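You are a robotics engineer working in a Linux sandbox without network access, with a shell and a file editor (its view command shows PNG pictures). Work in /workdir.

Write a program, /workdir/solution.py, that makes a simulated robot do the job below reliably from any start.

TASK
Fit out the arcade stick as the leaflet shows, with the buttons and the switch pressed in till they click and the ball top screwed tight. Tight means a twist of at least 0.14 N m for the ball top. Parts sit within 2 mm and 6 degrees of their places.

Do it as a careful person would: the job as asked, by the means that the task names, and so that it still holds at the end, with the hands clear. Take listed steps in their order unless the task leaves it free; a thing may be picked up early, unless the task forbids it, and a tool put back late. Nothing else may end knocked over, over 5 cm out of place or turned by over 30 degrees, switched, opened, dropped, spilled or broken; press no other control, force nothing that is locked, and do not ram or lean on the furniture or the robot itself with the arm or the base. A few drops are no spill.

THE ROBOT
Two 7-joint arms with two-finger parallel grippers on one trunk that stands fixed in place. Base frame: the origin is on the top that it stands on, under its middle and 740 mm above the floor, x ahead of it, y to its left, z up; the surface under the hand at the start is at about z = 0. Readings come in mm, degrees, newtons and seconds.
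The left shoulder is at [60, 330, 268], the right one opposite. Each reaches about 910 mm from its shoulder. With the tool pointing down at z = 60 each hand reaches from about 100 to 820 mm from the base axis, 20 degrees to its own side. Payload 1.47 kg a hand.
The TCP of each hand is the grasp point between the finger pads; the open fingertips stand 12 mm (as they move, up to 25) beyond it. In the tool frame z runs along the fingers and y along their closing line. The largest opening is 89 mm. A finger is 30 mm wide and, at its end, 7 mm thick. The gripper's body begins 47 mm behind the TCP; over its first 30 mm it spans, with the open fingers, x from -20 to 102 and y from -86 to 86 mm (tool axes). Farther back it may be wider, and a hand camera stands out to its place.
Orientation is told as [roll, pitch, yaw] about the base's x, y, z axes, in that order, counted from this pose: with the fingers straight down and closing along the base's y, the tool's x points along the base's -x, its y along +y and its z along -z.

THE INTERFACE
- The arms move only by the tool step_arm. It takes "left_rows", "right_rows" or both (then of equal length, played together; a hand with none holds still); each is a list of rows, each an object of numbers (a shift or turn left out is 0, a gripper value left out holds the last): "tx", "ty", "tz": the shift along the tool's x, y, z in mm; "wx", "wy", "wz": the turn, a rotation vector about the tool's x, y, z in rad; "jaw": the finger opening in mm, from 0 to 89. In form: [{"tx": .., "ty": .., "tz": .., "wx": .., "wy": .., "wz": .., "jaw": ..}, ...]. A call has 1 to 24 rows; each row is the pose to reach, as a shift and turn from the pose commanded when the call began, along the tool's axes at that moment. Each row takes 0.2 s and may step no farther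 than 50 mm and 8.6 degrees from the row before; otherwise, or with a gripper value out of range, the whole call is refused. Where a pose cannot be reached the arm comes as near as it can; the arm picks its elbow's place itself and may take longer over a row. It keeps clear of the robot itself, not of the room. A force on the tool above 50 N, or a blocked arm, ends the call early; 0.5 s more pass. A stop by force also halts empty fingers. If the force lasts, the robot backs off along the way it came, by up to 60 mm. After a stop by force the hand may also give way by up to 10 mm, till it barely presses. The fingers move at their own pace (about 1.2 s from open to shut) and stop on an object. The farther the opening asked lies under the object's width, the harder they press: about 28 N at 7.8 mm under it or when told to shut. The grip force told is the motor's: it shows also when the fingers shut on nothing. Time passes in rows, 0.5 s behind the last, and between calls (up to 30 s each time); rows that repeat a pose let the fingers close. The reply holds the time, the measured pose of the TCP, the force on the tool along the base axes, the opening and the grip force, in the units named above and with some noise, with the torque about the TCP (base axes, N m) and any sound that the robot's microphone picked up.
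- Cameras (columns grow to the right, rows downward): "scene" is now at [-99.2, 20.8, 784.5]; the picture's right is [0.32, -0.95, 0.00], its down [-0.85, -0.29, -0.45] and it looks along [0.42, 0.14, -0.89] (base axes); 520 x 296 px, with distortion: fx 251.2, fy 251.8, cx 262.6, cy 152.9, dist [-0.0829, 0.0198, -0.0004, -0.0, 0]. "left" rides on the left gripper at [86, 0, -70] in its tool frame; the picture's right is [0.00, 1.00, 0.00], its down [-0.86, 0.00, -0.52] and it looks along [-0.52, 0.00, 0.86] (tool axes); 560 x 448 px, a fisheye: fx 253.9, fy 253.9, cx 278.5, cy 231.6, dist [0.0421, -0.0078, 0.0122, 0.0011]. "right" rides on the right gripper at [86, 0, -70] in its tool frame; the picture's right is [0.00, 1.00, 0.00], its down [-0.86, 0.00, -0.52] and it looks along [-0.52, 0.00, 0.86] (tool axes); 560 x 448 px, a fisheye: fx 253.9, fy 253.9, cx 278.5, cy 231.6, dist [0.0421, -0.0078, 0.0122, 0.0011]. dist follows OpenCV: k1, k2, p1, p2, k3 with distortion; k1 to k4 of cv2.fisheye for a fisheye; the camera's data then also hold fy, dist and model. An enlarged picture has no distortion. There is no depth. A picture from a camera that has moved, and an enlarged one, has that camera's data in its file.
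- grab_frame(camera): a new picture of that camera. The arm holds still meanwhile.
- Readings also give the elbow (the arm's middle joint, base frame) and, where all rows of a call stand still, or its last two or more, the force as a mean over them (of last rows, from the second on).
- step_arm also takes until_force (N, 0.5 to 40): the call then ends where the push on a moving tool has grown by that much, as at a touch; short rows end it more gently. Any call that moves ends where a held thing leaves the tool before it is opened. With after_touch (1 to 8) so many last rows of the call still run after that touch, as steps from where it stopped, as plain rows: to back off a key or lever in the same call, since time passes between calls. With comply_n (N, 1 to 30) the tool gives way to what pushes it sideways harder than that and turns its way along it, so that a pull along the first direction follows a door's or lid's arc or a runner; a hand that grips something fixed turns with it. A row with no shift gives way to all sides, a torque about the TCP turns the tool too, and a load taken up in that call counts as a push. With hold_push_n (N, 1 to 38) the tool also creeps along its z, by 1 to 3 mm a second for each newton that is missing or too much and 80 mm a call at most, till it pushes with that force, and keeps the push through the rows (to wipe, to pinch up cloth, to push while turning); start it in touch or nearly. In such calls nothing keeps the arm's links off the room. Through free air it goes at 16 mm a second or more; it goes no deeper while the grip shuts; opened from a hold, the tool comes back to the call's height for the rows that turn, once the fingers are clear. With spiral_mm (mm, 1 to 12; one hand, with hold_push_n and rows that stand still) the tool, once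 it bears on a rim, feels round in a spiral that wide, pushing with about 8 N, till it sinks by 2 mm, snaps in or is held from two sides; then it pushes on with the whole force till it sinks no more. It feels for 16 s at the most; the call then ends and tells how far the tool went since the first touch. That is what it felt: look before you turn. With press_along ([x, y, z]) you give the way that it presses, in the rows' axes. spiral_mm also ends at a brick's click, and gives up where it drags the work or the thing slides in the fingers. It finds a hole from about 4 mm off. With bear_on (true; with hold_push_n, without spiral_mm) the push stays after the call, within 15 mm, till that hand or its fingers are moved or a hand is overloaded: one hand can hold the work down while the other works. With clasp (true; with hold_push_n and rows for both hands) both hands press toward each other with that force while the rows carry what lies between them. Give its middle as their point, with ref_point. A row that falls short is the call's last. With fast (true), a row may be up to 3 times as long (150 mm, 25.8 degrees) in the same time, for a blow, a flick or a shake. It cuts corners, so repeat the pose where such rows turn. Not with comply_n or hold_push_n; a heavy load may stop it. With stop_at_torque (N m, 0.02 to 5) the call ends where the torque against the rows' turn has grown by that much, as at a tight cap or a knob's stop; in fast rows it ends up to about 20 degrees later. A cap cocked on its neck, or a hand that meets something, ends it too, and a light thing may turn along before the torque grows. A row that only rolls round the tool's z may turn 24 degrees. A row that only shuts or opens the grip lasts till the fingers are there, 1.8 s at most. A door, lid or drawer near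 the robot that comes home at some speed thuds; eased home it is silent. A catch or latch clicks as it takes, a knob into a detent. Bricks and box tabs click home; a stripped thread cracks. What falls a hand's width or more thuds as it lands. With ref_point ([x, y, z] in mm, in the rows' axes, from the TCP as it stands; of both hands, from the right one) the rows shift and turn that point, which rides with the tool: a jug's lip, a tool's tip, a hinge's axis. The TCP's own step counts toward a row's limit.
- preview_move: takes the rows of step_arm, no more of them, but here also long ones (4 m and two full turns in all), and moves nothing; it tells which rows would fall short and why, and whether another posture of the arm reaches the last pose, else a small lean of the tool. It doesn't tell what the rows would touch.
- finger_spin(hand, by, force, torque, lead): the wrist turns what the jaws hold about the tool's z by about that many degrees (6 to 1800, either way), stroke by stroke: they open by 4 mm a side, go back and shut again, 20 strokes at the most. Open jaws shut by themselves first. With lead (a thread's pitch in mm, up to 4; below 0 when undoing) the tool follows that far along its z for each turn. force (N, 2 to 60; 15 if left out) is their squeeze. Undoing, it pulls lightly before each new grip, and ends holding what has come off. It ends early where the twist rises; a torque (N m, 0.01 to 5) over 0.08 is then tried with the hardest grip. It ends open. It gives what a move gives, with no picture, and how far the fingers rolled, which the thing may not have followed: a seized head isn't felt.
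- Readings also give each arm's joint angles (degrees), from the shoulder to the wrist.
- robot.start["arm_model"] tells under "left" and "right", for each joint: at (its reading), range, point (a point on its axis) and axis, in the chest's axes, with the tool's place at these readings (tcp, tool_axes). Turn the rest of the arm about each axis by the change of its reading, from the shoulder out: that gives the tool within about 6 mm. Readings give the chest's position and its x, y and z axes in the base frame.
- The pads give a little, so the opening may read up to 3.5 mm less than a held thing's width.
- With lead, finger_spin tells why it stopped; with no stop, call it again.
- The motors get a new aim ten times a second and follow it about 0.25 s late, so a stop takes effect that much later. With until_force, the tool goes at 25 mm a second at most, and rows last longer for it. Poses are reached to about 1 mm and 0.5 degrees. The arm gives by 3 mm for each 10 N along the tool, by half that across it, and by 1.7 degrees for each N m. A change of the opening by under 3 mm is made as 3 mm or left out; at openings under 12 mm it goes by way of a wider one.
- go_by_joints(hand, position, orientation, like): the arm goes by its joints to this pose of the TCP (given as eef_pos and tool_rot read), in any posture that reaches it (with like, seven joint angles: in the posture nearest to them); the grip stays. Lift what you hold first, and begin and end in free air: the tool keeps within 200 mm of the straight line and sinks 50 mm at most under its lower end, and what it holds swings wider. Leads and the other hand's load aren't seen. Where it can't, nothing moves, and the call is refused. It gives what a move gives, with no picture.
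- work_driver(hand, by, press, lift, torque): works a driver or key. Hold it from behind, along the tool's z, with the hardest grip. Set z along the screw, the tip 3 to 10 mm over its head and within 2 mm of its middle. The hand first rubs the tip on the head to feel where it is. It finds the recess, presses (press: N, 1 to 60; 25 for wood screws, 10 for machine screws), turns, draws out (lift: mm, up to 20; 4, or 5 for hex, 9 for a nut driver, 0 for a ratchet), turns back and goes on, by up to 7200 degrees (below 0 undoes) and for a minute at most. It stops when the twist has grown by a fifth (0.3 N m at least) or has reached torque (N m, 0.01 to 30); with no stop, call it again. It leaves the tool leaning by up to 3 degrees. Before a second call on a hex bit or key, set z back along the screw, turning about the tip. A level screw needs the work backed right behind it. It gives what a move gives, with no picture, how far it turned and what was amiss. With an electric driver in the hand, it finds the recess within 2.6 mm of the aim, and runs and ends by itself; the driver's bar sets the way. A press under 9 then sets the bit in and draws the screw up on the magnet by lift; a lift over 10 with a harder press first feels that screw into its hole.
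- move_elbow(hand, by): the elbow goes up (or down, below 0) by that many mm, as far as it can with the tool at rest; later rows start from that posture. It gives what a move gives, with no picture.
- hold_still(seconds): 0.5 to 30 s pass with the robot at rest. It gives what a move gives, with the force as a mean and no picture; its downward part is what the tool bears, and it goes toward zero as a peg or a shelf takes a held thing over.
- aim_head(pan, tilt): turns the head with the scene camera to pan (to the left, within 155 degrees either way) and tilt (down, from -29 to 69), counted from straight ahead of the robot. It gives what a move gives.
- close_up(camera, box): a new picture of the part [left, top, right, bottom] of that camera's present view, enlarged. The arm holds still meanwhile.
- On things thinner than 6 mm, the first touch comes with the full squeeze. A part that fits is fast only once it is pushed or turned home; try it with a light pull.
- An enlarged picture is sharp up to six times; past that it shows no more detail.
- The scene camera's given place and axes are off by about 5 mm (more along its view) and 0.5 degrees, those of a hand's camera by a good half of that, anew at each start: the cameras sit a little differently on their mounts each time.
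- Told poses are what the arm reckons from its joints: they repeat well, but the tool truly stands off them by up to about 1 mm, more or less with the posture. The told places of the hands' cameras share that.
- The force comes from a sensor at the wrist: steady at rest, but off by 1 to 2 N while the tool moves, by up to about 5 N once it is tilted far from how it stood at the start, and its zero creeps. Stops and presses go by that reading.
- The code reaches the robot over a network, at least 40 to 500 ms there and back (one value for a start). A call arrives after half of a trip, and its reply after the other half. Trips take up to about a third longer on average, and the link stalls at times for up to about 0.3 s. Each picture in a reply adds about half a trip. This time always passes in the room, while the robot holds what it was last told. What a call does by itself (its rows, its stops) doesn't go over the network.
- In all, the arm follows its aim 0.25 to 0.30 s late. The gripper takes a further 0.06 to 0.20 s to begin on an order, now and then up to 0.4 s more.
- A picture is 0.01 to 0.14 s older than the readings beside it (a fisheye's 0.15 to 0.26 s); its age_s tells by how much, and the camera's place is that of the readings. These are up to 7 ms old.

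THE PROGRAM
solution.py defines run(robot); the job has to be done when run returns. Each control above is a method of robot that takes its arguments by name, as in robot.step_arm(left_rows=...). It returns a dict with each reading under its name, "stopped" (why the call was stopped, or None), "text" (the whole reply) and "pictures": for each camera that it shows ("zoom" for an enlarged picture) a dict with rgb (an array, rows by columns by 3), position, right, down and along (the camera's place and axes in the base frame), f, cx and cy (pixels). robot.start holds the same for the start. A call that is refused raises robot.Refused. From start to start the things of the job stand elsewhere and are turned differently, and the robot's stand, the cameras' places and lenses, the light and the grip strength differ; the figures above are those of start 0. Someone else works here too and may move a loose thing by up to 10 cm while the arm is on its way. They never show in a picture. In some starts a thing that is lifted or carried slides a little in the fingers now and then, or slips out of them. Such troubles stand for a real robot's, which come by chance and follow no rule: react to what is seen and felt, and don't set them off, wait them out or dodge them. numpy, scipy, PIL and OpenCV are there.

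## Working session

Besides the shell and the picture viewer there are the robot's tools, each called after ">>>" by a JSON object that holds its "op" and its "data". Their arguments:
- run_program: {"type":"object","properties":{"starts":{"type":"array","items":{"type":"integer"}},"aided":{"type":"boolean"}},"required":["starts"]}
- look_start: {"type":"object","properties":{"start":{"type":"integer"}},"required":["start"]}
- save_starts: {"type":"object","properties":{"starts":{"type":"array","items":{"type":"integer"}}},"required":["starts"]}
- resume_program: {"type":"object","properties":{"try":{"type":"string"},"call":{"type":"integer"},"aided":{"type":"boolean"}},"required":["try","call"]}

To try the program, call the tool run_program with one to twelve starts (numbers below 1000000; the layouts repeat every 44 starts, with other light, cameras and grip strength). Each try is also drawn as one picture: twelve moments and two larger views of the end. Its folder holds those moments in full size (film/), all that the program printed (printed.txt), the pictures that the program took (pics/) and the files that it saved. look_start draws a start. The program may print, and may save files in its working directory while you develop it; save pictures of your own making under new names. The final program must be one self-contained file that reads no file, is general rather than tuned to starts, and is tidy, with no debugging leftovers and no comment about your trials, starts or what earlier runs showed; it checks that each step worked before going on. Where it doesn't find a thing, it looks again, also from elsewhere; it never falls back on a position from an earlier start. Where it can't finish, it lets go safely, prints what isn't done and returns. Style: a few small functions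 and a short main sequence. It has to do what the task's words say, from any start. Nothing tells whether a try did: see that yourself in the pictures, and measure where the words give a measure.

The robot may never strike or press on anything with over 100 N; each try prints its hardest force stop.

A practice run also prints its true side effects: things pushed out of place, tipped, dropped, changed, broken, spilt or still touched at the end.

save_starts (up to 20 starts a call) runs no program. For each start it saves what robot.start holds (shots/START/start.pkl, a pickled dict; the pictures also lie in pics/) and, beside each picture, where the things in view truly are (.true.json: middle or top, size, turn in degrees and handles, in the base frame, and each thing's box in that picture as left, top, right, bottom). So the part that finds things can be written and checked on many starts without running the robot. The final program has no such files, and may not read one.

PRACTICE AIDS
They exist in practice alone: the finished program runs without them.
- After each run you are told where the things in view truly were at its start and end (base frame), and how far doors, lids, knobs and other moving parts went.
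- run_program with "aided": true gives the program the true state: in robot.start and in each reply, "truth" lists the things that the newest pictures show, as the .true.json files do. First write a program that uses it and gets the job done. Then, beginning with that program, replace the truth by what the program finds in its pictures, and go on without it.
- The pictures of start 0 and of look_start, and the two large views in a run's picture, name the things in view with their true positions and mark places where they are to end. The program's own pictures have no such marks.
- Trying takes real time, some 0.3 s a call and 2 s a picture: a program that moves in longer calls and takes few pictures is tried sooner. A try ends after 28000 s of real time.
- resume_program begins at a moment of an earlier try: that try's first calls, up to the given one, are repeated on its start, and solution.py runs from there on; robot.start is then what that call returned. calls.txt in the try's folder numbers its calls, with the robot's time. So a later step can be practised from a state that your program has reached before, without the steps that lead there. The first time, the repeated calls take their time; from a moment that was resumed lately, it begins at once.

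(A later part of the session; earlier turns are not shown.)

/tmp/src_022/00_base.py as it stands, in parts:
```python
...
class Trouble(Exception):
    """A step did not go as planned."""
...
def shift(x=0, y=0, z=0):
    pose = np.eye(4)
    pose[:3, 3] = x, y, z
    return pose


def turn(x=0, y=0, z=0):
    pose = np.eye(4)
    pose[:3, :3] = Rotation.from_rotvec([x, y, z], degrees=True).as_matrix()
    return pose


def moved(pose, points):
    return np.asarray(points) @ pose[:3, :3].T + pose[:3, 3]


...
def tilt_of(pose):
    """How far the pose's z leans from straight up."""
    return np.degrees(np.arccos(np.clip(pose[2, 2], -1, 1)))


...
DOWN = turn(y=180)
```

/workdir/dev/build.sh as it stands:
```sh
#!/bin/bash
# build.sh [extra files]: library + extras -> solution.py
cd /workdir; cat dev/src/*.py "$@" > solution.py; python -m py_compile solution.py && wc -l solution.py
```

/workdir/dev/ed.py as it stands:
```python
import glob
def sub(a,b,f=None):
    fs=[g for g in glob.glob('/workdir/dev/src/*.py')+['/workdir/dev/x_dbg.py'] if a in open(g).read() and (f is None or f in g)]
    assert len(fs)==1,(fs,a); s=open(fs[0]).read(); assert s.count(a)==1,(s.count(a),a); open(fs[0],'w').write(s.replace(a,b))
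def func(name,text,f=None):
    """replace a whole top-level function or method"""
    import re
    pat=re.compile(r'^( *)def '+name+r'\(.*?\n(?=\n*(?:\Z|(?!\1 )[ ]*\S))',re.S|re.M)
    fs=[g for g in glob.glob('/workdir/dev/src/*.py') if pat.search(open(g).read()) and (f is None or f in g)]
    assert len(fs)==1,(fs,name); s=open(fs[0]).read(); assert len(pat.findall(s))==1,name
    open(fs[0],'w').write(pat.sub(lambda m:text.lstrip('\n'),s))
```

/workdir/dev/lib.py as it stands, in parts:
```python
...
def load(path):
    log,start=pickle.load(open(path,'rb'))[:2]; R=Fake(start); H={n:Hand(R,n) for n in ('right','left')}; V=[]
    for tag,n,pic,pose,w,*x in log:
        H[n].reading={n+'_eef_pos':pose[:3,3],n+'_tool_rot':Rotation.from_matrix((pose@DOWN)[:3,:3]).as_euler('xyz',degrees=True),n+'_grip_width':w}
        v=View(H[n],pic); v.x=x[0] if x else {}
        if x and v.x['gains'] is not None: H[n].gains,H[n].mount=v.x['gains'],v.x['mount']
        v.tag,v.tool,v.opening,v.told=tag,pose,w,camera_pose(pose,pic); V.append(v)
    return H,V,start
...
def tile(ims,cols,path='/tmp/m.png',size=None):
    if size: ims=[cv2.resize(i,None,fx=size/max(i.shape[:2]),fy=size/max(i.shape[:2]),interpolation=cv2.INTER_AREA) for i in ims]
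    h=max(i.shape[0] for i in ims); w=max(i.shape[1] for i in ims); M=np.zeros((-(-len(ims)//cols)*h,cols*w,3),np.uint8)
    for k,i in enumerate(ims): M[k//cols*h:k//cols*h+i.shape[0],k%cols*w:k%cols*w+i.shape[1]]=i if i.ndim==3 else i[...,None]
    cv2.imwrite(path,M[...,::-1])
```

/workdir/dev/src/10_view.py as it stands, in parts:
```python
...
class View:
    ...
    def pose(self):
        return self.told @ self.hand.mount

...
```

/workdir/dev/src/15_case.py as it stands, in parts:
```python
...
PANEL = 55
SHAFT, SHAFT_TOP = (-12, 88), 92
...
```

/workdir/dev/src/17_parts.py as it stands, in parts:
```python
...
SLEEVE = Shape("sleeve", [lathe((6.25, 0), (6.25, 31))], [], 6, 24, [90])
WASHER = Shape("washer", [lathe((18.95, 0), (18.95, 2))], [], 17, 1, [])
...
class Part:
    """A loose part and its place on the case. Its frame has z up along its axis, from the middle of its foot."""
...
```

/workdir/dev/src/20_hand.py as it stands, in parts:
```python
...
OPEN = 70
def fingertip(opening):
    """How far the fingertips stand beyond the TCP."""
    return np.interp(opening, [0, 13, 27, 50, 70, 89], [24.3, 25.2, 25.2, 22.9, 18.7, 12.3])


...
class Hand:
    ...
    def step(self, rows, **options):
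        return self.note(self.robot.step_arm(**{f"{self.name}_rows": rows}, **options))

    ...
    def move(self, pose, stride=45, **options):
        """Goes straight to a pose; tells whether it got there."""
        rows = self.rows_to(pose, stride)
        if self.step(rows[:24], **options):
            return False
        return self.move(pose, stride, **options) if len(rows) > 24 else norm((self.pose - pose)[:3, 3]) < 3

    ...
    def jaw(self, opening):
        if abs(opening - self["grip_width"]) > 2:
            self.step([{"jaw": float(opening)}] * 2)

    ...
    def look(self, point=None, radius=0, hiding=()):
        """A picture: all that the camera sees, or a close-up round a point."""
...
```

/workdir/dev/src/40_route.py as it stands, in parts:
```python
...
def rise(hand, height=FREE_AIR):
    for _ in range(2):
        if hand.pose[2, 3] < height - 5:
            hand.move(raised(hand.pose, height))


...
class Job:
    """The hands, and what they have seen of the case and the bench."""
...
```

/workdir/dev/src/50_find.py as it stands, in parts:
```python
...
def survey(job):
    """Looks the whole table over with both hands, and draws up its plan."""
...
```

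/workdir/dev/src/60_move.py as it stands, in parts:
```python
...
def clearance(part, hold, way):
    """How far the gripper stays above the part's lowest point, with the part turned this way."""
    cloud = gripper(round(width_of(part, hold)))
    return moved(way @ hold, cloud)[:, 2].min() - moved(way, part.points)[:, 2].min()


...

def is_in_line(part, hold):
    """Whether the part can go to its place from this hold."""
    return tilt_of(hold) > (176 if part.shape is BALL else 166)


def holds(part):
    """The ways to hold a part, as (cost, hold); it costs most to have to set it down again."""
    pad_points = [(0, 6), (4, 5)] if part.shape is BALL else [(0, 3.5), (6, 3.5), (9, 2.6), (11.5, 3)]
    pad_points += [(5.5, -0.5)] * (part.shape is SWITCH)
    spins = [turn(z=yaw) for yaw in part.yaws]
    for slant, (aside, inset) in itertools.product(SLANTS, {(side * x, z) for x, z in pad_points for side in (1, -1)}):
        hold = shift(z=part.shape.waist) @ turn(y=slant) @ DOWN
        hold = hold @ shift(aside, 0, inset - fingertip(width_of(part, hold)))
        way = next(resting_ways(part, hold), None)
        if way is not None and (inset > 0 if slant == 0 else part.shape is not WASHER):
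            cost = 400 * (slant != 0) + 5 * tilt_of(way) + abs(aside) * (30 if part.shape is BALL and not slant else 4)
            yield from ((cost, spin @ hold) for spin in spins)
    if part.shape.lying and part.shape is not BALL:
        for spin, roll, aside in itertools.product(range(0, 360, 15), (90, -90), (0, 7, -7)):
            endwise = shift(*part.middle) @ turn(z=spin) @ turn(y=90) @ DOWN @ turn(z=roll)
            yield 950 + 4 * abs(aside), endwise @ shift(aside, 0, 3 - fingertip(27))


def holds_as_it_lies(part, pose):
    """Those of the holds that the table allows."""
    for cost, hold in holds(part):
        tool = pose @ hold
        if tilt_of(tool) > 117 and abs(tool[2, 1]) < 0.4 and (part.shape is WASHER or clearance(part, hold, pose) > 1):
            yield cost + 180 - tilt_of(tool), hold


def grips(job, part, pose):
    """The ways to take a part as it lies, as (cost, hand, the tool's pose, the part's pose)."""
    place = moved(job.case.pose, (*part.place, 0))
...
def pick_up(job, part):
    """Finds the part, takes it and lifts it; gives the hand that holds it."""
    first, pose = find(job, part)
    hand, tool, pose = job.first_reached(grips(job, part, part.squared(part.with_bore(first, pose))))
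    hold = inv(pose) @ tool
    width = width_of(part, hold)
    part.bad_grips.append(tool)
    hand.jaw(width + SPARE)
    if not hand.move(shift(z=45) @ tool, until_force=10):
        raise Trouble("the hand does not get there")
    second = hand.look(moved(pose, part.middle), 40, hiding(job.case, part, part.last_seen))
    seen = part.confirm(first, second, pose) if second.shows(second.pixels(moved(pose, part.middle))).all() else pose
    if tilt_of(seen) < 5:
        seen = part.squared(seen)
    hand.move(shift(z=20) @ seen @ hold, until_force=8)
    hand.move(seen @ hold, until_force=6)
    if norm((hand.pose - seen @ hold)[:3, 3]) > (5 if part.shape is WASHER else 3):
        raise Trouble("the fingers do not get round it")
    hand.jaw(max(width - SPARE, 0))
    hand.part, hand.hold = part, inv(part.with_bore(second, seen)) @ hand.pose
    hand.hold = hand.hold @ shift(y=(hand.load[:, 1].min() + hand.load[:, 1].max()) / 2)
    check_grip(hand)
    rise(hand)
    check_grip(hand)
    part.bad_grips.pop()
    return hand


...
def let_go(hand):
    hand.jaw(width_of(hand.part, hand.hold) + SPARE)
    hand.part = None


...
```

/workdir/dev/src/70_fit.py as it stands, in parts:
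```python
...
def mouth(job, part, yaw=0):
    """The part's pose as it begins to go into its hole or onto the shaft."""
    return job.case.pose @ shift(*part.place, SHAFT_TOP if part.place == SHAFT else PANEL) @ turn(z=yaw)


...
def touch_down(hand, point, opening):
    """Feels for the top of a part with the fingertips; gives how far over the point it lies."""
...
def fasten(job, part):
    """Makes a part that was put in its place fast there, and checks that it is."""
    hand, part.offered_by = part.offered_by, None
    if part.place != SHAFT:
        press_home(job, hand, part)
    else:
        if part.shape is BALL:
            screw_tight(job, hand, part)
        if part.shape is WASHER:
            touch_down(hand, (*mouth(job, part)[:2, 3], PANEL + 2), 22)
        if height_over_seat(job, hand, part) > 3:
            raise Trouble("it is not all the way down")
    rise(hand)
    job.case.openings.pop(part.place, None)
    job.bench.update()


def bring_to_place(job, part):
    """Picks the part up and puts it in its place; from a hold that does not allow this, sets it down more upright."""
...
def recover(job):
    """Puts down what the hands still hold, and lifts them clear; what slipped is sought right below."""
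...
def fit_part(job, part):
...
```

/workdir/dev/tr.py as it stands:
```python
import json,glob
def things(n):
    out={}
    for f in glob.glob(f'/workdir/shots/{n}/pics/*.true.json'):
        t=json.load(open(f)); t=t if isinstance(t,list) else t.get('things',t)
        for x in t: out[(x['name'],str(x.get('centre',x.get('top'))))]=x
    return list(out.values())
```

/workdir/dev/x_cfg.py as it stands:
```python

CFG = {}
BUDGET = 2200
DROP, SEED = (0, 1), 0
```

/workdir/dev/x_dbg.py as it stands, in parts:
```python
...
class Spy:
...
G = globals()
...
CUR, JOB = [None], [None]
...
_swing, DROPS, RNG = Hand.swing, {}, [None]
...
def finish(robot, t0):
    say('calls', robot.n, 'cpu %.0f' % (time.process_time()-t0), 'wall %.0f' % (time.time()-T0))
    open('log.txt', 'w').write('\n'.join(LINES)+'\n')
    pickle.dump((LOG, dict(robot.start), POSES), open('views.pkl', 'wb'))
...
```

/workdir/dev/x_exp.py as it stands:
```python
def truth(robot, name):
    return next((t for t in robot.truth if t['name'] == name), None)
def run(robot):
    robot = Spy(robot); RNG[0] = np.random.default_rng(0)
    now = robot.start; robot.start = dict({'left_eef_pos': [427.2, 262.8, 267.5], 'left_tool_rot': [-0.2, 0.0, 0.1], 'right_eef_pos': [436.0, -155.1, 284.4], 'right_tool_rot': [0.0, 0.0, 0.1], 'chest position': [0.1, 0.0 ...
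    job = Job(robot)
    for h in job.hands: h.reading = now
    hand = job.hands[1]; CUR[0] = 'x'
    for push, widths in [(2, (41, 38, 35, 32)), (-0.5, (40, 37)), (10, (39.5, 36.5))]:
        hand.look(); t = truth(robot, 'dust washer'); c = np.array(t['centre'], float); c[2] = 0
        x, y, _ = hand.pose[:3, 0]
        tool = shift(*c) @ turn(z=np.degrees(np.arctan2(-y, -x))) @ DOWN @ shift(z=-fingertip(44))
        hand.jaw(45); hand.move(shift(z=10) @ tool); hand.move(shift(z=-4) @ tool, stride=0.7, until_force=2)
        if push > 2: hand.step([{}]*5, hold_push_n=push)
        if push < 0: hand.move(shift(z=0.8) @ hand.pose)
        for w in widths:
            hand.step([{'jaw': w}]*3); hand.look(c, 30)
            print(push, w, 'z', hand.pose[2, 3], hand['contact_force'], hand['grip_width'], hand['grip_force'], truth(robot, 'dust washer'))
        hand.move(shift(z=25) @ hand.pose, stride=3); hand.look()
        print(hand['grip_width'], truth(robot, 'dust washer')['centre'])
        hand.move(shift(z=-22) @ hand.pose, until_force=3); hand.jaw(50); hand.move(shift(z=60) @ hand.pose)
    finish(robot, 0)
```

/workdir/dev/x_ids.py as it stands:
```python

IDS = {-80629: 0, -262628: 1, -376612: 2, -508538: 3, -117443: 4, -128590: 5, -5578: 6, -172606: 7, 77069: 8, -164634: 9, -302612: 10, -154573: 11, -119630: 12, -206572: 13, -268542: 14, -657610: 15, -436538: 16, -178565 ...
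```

>>> {"op": "resume_program", "data": {"try": "025_start11", "call": 88, "aided": true}}

```text
start 11: the program ran to its end; ended at 210 s after 59 calls; force stops 0; side effects: none; picture: runs/026_start11/film.png
truly, at the start (base frame, mm): shaft sleeve middle [486.0, 176.0, 16.0], turned -125.0 degrees; dust washer middle [304.0, 333.0, 13.0], turned 89.0 degrees; large arcade button middle [126.0, -43.0, 14.0], turned -163.0 degrees; large arcade button middle [413.0, 334.0, 18.0], turned 23.0 degrees; large arcade button middle [182.0, -118.0, 14.0], turned -145.0 degrees; large arcade button middle [476.0, 48.0, 14.0], turned -163.0 degrees; large arcade button middle [113.0, 55.0, 14.0], turned 142.0 degrees; large arcade button middle [502.0, -136.0, 14.0], turned 59.0 degrees; large arcade button middle [190.0, 481.0, 14.0], turned 148.0 degrees; large arcade button middle [356.0, -78.0, 18.0], turned -125.0 degrees; small arcade button middle [230.0, -225.0, 14.0], turned -134.0 degrees; small arcade button middle [495.0, 420.0, 14.0], turned -16.0 degrees; small arcade button middle [346.0, -285.0, 14.0], turned 18.0 degrees; rocker switch middle [162.0, 143.0, 8.0], turned 113.0 degrees; ball top middle [406.0, 455.0, 17.0], turned 96.0 degrees; arcade stick case middle [340.0, 120.0, 46.0], turned -90.0 degrees
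truly, at the end (base frame, mm): dust washer middle [592.0, 438.0, 1.0], turned 30.0 degrees; large arcade button middle [126.0, -43.0, 14.0], turned -163.0 degrees; large arcade button middle [413.0, 334.0, 18.0], turned 23.0 degrees; large arcade button middle [182.0, -118.0, 14.0], turned -145.0 degrees; large arcade button middle [476.0, 48.0, 14.0], turned -163.0 degrees; large arcade button middle [113.0, 55.0, 14.0], turned 142.0 degrees; large arcade button middle [502.0, -136.0, 14.0], turned 59.0 degrees; large arcade button middle [356.0, -78.0, 18.0], turned -125.0 degrees; small arcade button middle [230.0, -225.0, 14.0], turned -134.0 degrees; small arcade button middle [495.0, 420.0, 14.0], turned -16.0 degrees; small arcade button middle [346.0, -285.0, 14.0], turned 18.0 degrees; rocker switch middle [162.0, 143.0, 8.0], turned 113.0 degrees; ball top middle [406.0, 455.0, 17.0], turned 96.0 degrees; white faceplate middle [409.0, 608.0, 15.0], turned -90.0 degrees; green face button middle [341.0, 548.0, 13.0], turned -90.0 degrees; kitting tray middle [332.0, 363.0, 9.0], turned -91.0 degrees
2 41 z 24.2 [1.0, 0.8, 2.8] 40.7 0.1 {'name': 'dust washer', 'centre': [585.0, 440.0, 1.0], 'size': [38.0, 36.0, 2.0], 'yaw': 43.0, 'tilt': 0, 'foot_top_z': [0.0, 2.0]}
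2 38 z 24.4 [0.0, -0.4, 5.1] 38.5 0.8 {'name': 'dust washer', 'centre': [598.0, 424.0, 18.0], 'size': [38.0, 36.0, 2.0], 'yaw': 31.0, 'tilt': 90, 'foot_top_z': [0.0, 36.0]}
2 35 z 24.7 [-0.7, -0.2, 4.8] 34.9 0.0 {'name': 'dust washer', 'centre': [597.0, 427.0, 18.0], 'size': [38.0, 36.0, 2.0], 'yaw': 30.0, 'tilt': 90, 'foot_top_z': [0.0, 36.0]}
2 32 z 25.1 [-0.6, 0.0, 5.2] 31.7 0.1 {'name': 'dust washer', 'centre': [589.0, 441.0, 11.0], 'size': [38.0, 36.0, 2.0], 'yaw': 30.0, 'tilt': 34, 'foot_top_z': [0.0, 22.0]}
31.7 [590.0, 438.0, 1.0]
-0.5 40 z 25.2 [-0.2, -0.1, 0.3] 39.6 0.0 {'name': 'dust washer', 'centre': [590.0, 438.0, 1.0], 'size': [38.0, 36.0, 2.0], 'yaw': 28.0, 'tilt': 0, 'foot_top_z': [0.0, 2.0]}
-0.5 37 z 25.1 [0.1, -0.3, 0.2] 36.4 0.0 {'name': 'dust washer', 'centre': [590.0, 438.0, 1.0], 'size': [38.0, 36.0, 2.0], 'yaw': 28.0, 'tilt': 0, 'foot_top_z': [0.0, 2.0]}
36.7 [590.0, 438.0, 1.0]
10 39.5 z 24.3 [1.0, -0.1, 8.1] 40.7 2.1 {'name': 'dust washer', 'centre': [592.0, 437.0, 1.0], 'size': [38.0, 36.0, 2.0], 'yaw': 30.0, 'tilt': 0, 'foot_top_z': [0.0, 2.0]}
10 36.5 z 26.0 [-0.3, -0.7, 2.7] 36.0 0.2 {'name': 'dust washer', 'centre': [592.0, 438.0, 1.0], 'size': [38.0, 36.0, 2.0], 'yaw': 30.0, 'tilt': 0, 'foot_top_z': [0.0, 2.0]}
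36.0 [592.0, 438.0, 1.0]
```

```bash
cd /workdir && python - <<'EOF'
exec(open('/workdir/dev/lib.py').read())
L=pickle.load(open('runs/026_start11/views.pkl','rb'))[0]
tile([l[2]['rgb'] for l in L if l[2].get('model')!='fisheye'],4,size=330)
EOF
```

```text
(no output)
```

View /tmp/m.png

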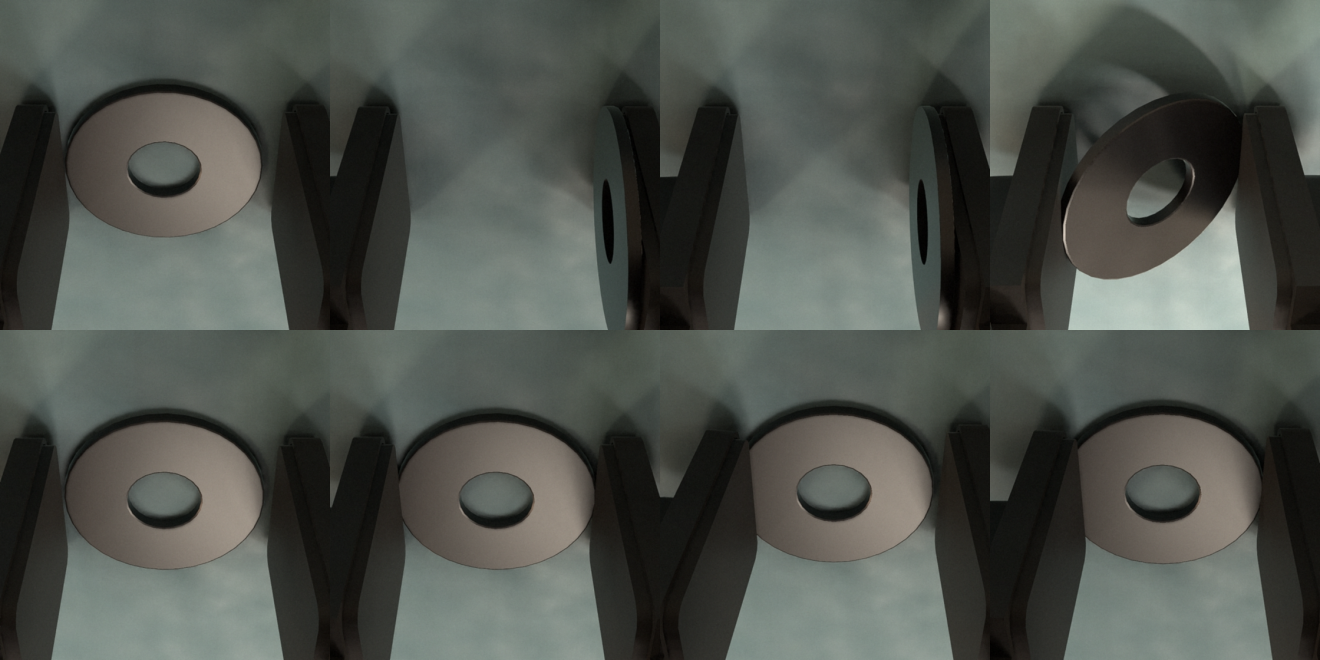

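```bash
cd /workdir && python - <<'EOF'
t=open('/workdir/dev/x_exp.py').read()
a=t.index("    for push, widths in"); b=t.index("    finish(robot")
t=t[:a]+'''    for up, lean, widths in [(0.8, 0, (36, 33, 30)), (0.3, 0, (34, 31)), (1.3, 0, (35, 32, 29)), (0.5, 55, (40, 37, 34, 31)), (0.5, 35, (39, 36, 33, 30))]:
        hand.look(); t = truth(robot, 'dust washer'); c = np.array(t['centre'], float); c[2] = 0
        tool = shift(*c) @ turn(z=180) @ turn(y=lean) @ DOWN
        low = min((moved(tool, (x, 0, 0))[2], x) for x in (-15, 15))[1]
        tool = tool @ shift(x=-low*0.9*(lean > 0), z=-fingertip(44))
        hand.jaw(48); hand.move(shift(z=25) @ tool); hand.move(shift(z=8) @ tool, until_force=5); hand.move(shift(z=-4) @ tool, stride=0.7, until_force=2)
        z0 = hand.pose[2, 3]; hand.move(shift(z=up+0.9) @ hand.pose); out = [up, lean, low, z0, hand.pose[2, 3]]
        for w in widths:
            hand.step([{'jaw': w}]*3); out.append((hand['grip_width'], hand['grip_force'], hand['contact_force'][2]))
            if hand['grip_force'] > 8: break
        hand.look(c, 30); hand.move(shift(z=25) @ hand.pose, stride=3); hand.look()
        print(*out, hand['grip_width'], truth(robot, 'dust washer')['centre'], c)
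        hand.move(shift(z=-23) @ hand.pose, until_force=3); hand.jaw(50); hand.move(shift(z=60) @ hand.pose)
'''+t[b:]
open('/workdir/dev/x_exp.py','w').write(t)
EOF
dev/build.sh dev/x_ids.py dev/x_cfg.py dev/x_dbg.py dev/x_exp.py
```

```text
1533 solution.py
```

>>> {"op": "resume_program", "data": {"try": "025_start11", "call": 88, "aided": true}}

```text
start 11: the program ran to its end; ended at 252 s after 86 calls; force stops 0; side effects: none; picture: runs/027_start11/film.png
truly, at the start (base frame, mm): shaft sleeve middle [486.0, 176.0, 16.0], turned -125.0 degrees; dust washer middle [304.0, 333.0, 13.0], turned 89.0 degrees; large arcade button middle [126.0, -43.0, 14.0], turned -163.0 degrees; large arcade button middle [413.0, 334.0, 18.0], turned 23.0 degrees; large arcade button middle [182.0, -118.0, 14.0], turned -145.0 degrees; large arcade button middle [476.0, 48.0, 14.0], turned -163.0 degrees; large arcade button middle [113.0, 55.0, 14.0], turned 142.0 degrees; large arcade button middle [502.0, -136.0, 14.0], turned 59.0 degrees; large arcade button middle [190.0, 481.0, 14.0], turned 148.0 degrees; large arcade button middle [356.0, -78.0, 18.0], turned -125.0 degrees; small arcade button middle [230.0, -225.0, 14.0], turned -134.0 degrees; small arcade button middle [495.0, 420.0, 14.0], turned -16.0 degrees; small arcade button middle [346.0, -285.0, 14.0], turned 18.0 degrees; rocker switch middle [162.0, 143.0, 8.0], turned 113.0 degrees; ball top middle [406.0, 455.0, 17.0], turned 96.0 degrees; arcade stick case middle [340.0, 120.0, 46.0], turned -90.0 degrees
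truly, at the end (base frame, mm): shaft sleeve middle [486.0, 176.0, 16.0], turned -125.0 degrees; dust washer middle [584.0, 437.0, 1.0], turned 38.0 degrees; large arcade button middle [126.0, -43.0, 14.0], turned -163.0 degrees; large arcade button middle [413.0, 334.0, 18.0], turned 23.0 degrees; large arcade button middle [182.0, -118.0, 14.0], turned -145.0 degrees; large arcade button middle [476.0, 48.0, 14.0], turned -163.0 degrees; large arcade button middle [113.0, 55.0, 14.0], turned 142.0 degrees; large arcade button middle [502.0, -136.0, 14.0], turned 59.0 degrees; large arcade button middle [356.0, -78.0, 18.0], turned -125.0 degrees; small arcade button middle [230.0, -225.0, 14.0], turned -134.0 degrees; small arcade button middle [495.0, 420.0, 14.0], turned -16.0 degrees; small arcade button middle [346.0, -285.0, 14.0], turned 18.0 degrees; rocker switch middle [162.0, 143.0, 8.0], turned 113.0 degrees; ball top middle [406.0, 455.0, 17.0], turned 96.0 degrees; white faceplate middle [409.0, 608.0, 15.0], turned -90.0 degrees; kitting tray middle [332.0, 363.0, 9.0], turned -91.0 degrees
0.8 0 15 23.2 25.3 (36.0, 0.4, 2.3) (32.8, 0.0, 4.1) (30.2, 1.3, 4.7) 29.5 [584.0, 441.0, 1.0] [585. 440.   0.]
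0.3 0 15 23.1 24.3 (33.8, 0.1, 3.9) (31.3, 0.1, 4.9) 31.3 [584.0, 440.0, 1.0] [584. 441.   0.]
1.3 0 15 23.1 25.3 (35.3, 0.3, 3.0) (31.7, 0.0, 4.1) (28.8, 0.0, 4.2) 29.2 [584.0, 440.0, 1.0] [585. 440.   0.]
0.5 55 -15 25.4 26.2 (40.3, 0.1, 0.0) (37.1, 0.1, 0.0) (36.4, 17.7, 0.1) 36.4 [584.0, 439.0, 26.0] [584. 440.   0.]
0.5 35 -15 27.5 28.8 (39.2, 0.2, 0.3) (35.6, 0.3, 0.7) (36.0, 16.8, 0.5) 36.0 [584.0, 437.0, 26.0] [584. 439.   0.]
```

```bash
cd /workdir && python - <<'EOF'
import sys; sys.path.insert(0,'/workdir/dev')
from ed import *
func('is_in_line','''
def is_in_line(part, hold):
    """Whether the part can go to its place from this hold."""
    return tilt_of(hold) > {"ball": 176, "washer": 120}.get(part.shape.name, 166)
''')
sub('''        if way is not None and (inset > 0 if slant == 0 else part.shape is not WASHER):
''','''        if way is not None and (inset > 0 or slant != 0):
''')
func('holds_as_it_lies','''
def holds_as_it_lies(part, pose):
    """Those of the holds that the surface under the part allows. Off its post, only a pad's corner reaches the washer."""
    if part.shape is WASHER:
        slant, aside = (0, 0) if 8 < pose[2, 3] < 25 or pose[2, 3] > PANEL + 15 else (38, 12)
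        hold = shift(z=1) @ turn(y=slant) @ DOWN @ shift(aside, 0, 3.5 - fingertip(38))
        return [(0, turn(z=yaw) @ hold) for yaw in part.yaws]
    return [(cost + 180 - tilt_of(pose @ hold), hold) for cost, hold in holds(part)
            if tilt_of(pose @ hold) > 117 and abs((pose @ hold)[2, 1]) < 0.4 and clearance(part, hold, pose) > 1]
''')
sub('''    hand.move(seen @ hold, until_force=6)
    if norm((hand.pose - seen @ hold)[:3, 3]) > (5 if part.shape is WASHER else 3):
        raise Trouble("the fingers do not get round it")
''','''    if part.shape is WASHER:
        hand.move(shift(z=3) @ seen @ hold, until_force=6)
        if not hand.move(seen @ hold, stride=0.7, until_force=2):
            hand.move(shift(z=1.6) @ hand.pose)
    else:
        hand.move(seen @ hold, until_force=6)
    if norm((hand.pose - seen @ hold)[:3, 3]) > (8 if part.shape is WASHER else 3):
        raise Trouble("the fingers do not get round it")
''')
EOF
cat > dev/x_exp.py <<'EOF'

def truth(robot, name):
    t = next((t for t in robot.truth if t['name'] == name), None); return t and (t['centre'], t['tilt'])
def run(robot):
    robot = Spy(robot); RNG[0] = np.random.default_rng(0)
    job = Job(robot); survey(job)
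    fit_part(job, Part(SLEEVE, 'black', SHAFT))
    w = Part(WASHER, 'black', SHAFT); CUR[0] = w
    for k, off in enumerate([1.5, 0.8, 1.2, 2, 2.6, 1, 1.7, 0.5]):
        def on(hand, tool):
            tool = shift(off*np.cos(2*k), off*np.sin(2*k), 0) @ tool
            hand.move(shift(z=-5) @ tool, until_force=5)
            ok = hand.move(shift(z=-14) @ tool, stride=0.7, until_force=2); z = moved(hand.pose @ inv(hand.hold), (0, 0, 0))
            let_go(hand); hand.look(); print(off, 'lean %.0f' % (180-tilt_of(tool)), ok, z, truth(robot, 'dust washer'), end=' ')
        G['put_on_washer'] = on
        for _ in range(3):
            try: bring_to_place(job, w); break
            except Trouble as e: print(e, end='; '); recover(job)
        hand = w.offered_by; w.offered_by = None
        h = touch_down(hand, (*mouth(job, w)[:2, 3], PANEL + 2), 22); rise(hand); hand.jaw(OPEN); hand.look()
        print('touch %.1f' % h, truth(robot, 'dust washer'), robot.n)
        if h > 5: break
    finish(robot, 0)
EOF
dev/build.sh dev/x_ids.py dev/x_cfg.py dev/x_dbg.py dev/x_exp.py
```

```text
1540 solution.py
```

>>> {"op": "run_program", "data": {"starts": [11], "aided": true}}

```text
start 11: the program ran to its end; ended at 190 s after 130 calls; force stops 0; side effects: none; picture: runs/028_start11/film.png
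truly, at the start (base frame, mm): shaft sleeve middle [486.0, 176.0, 16.0], turned -125.0 degrees; dust washer middle [304.0, 333.0, 13.0], turned 89.0 degrees; large arcade button middle [126.0, -43.0, 14.0], turned -163.0 degrees; large arcade button middle [413.0, 334.0, 18.0], turned 23.0 degrees; large arcade button middle [182.0, -118.0, 14.0], turned -145.0 degrees; large arcade button middle [476.0, 48.0, 14.0], turned -163.0 degrees; large arcade button middle [113.0, 55.0, 14.0], turned 142.0 degrees; large arcade button middle [502.0, -136.0, 14.0], turned 59.0 degrees; large arcade button middle [190.0, 481.0, 14.0], turned 148.0 degrees; large arcade button middle [356.0, -78.0, 18.0], turned -125.0 degrees; small arcade button middle [230.0, -225.0, 14.0], turned -134.0 degrees; small arcade button middle [495.0, 420.0, 14.0], turned -16.0 degrees; small arcade button middle [346.0, -285.0, 14.0], turned 18.0 degrees; rocker switch middle [162.0, 143.0, 8.0], turned 113.0 degrees; ball top middle [406.0, 455.0, 17.0], turned 96.0 degrees; arcade stick case middle [340.0, 120.0, 46.0], turned -90.0 degrees
truly, at the end (base frame, mm): shaft sleeve middle [328.0, 208.0, 68.0], turned -8.0 degrees; dust washer middle [330.0, 208.0, 81.0], turned 66.0 degrees; large arcade button middle [126.0, -43.0, 14.0], turned -163.0 degrees; large arcade button middle [413.0, 334.0, 18.0], turned 23.0 degrees; large arcade button middle [182.0, -118.0, 14.0], turned -145.0 degrees; large arcade button middle [476.0, 48.0, 14.0], turned -163.0 degrees; large arcade button middle [113.0, 55.0, 14.0], turned 142.0 degrees; large arcade button middle [502.0, -136.0, 14.0], turned 59.0 degrees; large arcade button middle [190.0, 481.0, 14.0], turned 148.0 degrees; large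 arcade button middle [356.0, -78.0, 18.0], turned -125.0 degrees; small arcade button middle [230.0, -225.0, 14.0], turned -134.0 degrees; small arcade button middle [495.0, 420.0, 14.0], turned -16.0 degrees; small arcade button middle [346.0, -285.0, 14.0], turned 18.0 degrees; rocker switch middle [162.0, 143.0, 8.0], turned 113.0 degrees; ball top middle [406.0, 455.0, 17.0], turned 96.0 degrees; arcade stick case middle [340.0, 120.0, 46.0], turned -90.0 degrees
1.5 lean 0 False [329.7 207.5  82.4] ([330.0, 208.0, 81.0], 43) touch 33.9 ([330.0, 208.0, 81.0], 41) 130
```

```bash
cd /workdir && python - <<'EOF'
import glob,re,numpy as np
np.set_printoptions(precision=1,suppress=True,linewidth=200)
for f in sorted(glob.glob('runs/02[0-4]_start*/log.txt')):
    t=open(f).read()
    if '== the black washer' not in t: continue
    b=t.split('== the black washer')[1].split('==')[0]
    L=[(np.array(m[1].split(),float),'stopped' in m[2]) for m in re.finditer(r"'until_force': 2\} \[([^\]]*)\](.*)",b)]
    if L:
        c=re.findall(r'case \[([^\]]*)\] (\S+)',b)[0]; a=np.radians(float(c[1])); s=np.array(c[0].split(),float)+[-12*np.cos(a)-88*np.sin(a),-12*np.sin(a)+88*np.cos(a)]
        print(f[5:16],' '.join('%.1f,%.1f%s'%(*(p[:2]-s),'' if st else '*') for p,st in L[:16]),'|',re.findall(r'load \d+ foot moved (\[[^\]]*\]).*err (\[[^\]]*\])',b)[:1], re.findall(r'hold (\[[^\]]*\])',b)[:1])
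EOF
```

```text
021_start1/ -0.0,0.2* | [('[-0.1  0.3  0. ]', '[0.1 0.1 0.2]')] ['[ 0.   0.  22.1]']
021_start16 -0.8,0.1* | [('[-0.2  0.2 -0.2]', '[ 0.2 -0.3  0.8]')] ['[-0.2  0.3 21.4]']
021_start19 0.3,-0.8 0.6,-0.2 -0.2,0.7 0.2,-0.7* | [('[-0.3  0.   0.7]', '[-0.1  0.5  0.2]')] ['[-0.1 -0.4 21.7]']
022_start12 0.1,0.1 1.3,0.0 -0.3,0.4* | [('[ 0.  -0.1  0.4]', '[-0.4 -0.5 -0. ]')] ['[-0.1  0.2 22.1]']
022_start15 -0.4,0.4* | [('[-0.   0.3  0.2]', '[ 0.3 -0.2 -0.2]')] ['[-0.4  0.  21.9]']
022_start2/ 0.9,0.5* | [('[ 0.1  0.3 -0.5]', '[ 0.2 -0.3  1.7]')] ['[ 0.6 -1.1 21.4]']
022_start3/ 0.6,0.8* | [('[0.  0.1 0.7]', '[0.8 0.6 0.7]')] ['[-0.1 -0.5 21.7]']
022_start7/ 0.4,0.2 1.6,-0.0 0.2,0.2* | [('[0.  0.1 1.3]', '[-0.3 -0.1 -0. ]')] ['[ 0.2  0.3 21.8]']
023_start12 -0.2,-0.5* | [('[-0.   0.1  0.2]', '[ 0.2 -0.1  0.4]')] ['[ 0.  -0.1 21.2]']
024_start11 -0.3,0.1 0.2,-0.1 -1.4,1.1 0.2,-1.2 -0.8,1.0 -0.7,-0.4 0.2,0.6 -1.6,-0.2 1.1,0.5 -2.2,0.9 0.8,-1.2 -0.4,1.9 -1.4,-1.7 0.7,1.7 -2.2,-0.3 | [('[-0.   0.6  0.2]', '[-0.2 -0.4 -0.4]')] ['[ 0.  -0.4 21.3]']
024_start8/ 0.7,0.9 1.3,0.5 -0.4,0.9 0.8,0.0 -0.5,1.2* | [('[-0.   0.3  0.5]', '[ 0.4 -0.2  0.4]')] ['[ 0.5  0.1 21. ]']
```

```bash
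cd /workdir && ls dev dev/src && wc -l dev/src/*.py && cat dev/build.sh && cat dev/x_cfg.py && cat dev/src/00_base.py
```

```text
dev:
an.py
build.sh
ed.py
geo.py
kin0.py
lg.sh
lib.py
mont.py
motion0.py
pp.sh
set.pkl
src
t_a.py
t_b.py
t_case.py
t_dims.py
t_eval.py
t_log.py
t_map.py
t_mask.py
t_plan.py
t_raw.py
t_rec.py
t_set.py
t_show.py
t_spots.py
t_stat.py
t_stat2.py
tr.py
x_cfg.py
x_data.py
x_dbg.py
x_dead.py
x_exp.py
x_ids.py
x_survey.py

dev/src:
00_base.py
10_view.py
15_case.py
17_parts.py
20_hand.py
30_bench.py
40_route.py
50_find.py
60_move.py
70_fit.py
   71 dev/src/00_base.py
  164 dev/src/10_view.py
   90 dev/src/15_case.py
  172 dev/src/17_parts.py
  183 dev/src/20_hand.py
  111 dev/src/30_bench.py
   95 dev/src/40_route.py
   98 dev/src/50_find.py
  210 dev/src/60_move.py
  215 dev/src/70_fit.py
 1409 total
#!/bin/bash
# build.sh [extra files]: library + extras -> solution.py
cd /workdir; cat dev/src/*.py "$@" > solution.py; python -m py_compile solution.py && wc -l solution.py

CFG = {}
BUDGET = 2200
DROP, SEED = (0, 1), 0
"""Fits out the arcade stick as its leaflet shows.

Lengths are in mm and angles in degrees. A pose is a 4 x 4 matrix in the base frame.
"""
import itertools
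from collections import namedtuple
from functools import cached_property, lru_cache

import cv2
import numpy as np
from numpy.linalg import inv, norm
from scipy.spatial.transform import Rotation


class Trouble(Exception):
    """A step did not go as planned."""


class NoWay(Trouble):
    """An arm cannot get to where it should go."""


class Lost(Exception):
    """A thing cannot be found."""


# ---------------------------------------------------------------- geometry

def shift(x=0, y=0, z=0):
    pose = np.eye(4)
    pose[:3, 3] = x, y, z
    return pose


def turn(x=0, y=0, z=0):
    pose = np.eye(4)
    pose[:3, :3] = Rotation.from_rotvec([x, y, z], degrees=True).as_matrix()
    return pose


def moved(pose, points):
    return np.asarray(points) @ pose[:3, :3].T + pose[:3, 3]


def spin_of(pose):
    """The pose's turn as a rotation vector."""
    return Rotation.from_matrix(pose[:3, :3]).as_rotvec(degrees=True)


def tilt_of(pose):
    """How far the pose's z leans from straight up."""
    return np.degrees(np.arccos(np.clip(pose[2, 2], -1, 1)))


def standing(point, axis):
    """The pose at a point with its z along an axis and its y level."""
    x, y, z = axis
    return shift(*point) @ turn(z=np.degrees(np.arctan2(y, x))) @ turn(y=np.degrees(np.arctan2(np.hypot(x, y), z)))


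def box(xs, ys, zs):
    return np.array(list(itertools.product(xs, ys, zs)), float)


def lathe(*profile, count=48):
    """Points on the rings (radius, height) of a round piece."""
    angles = np.linspace(0, 2 * np.pi, count, endpoint=False)
    return np.array([(r * np.cos(a), r * np.sin(a), z) for r, z in profile for a in angles])


DOWN = turn(y=180)
```

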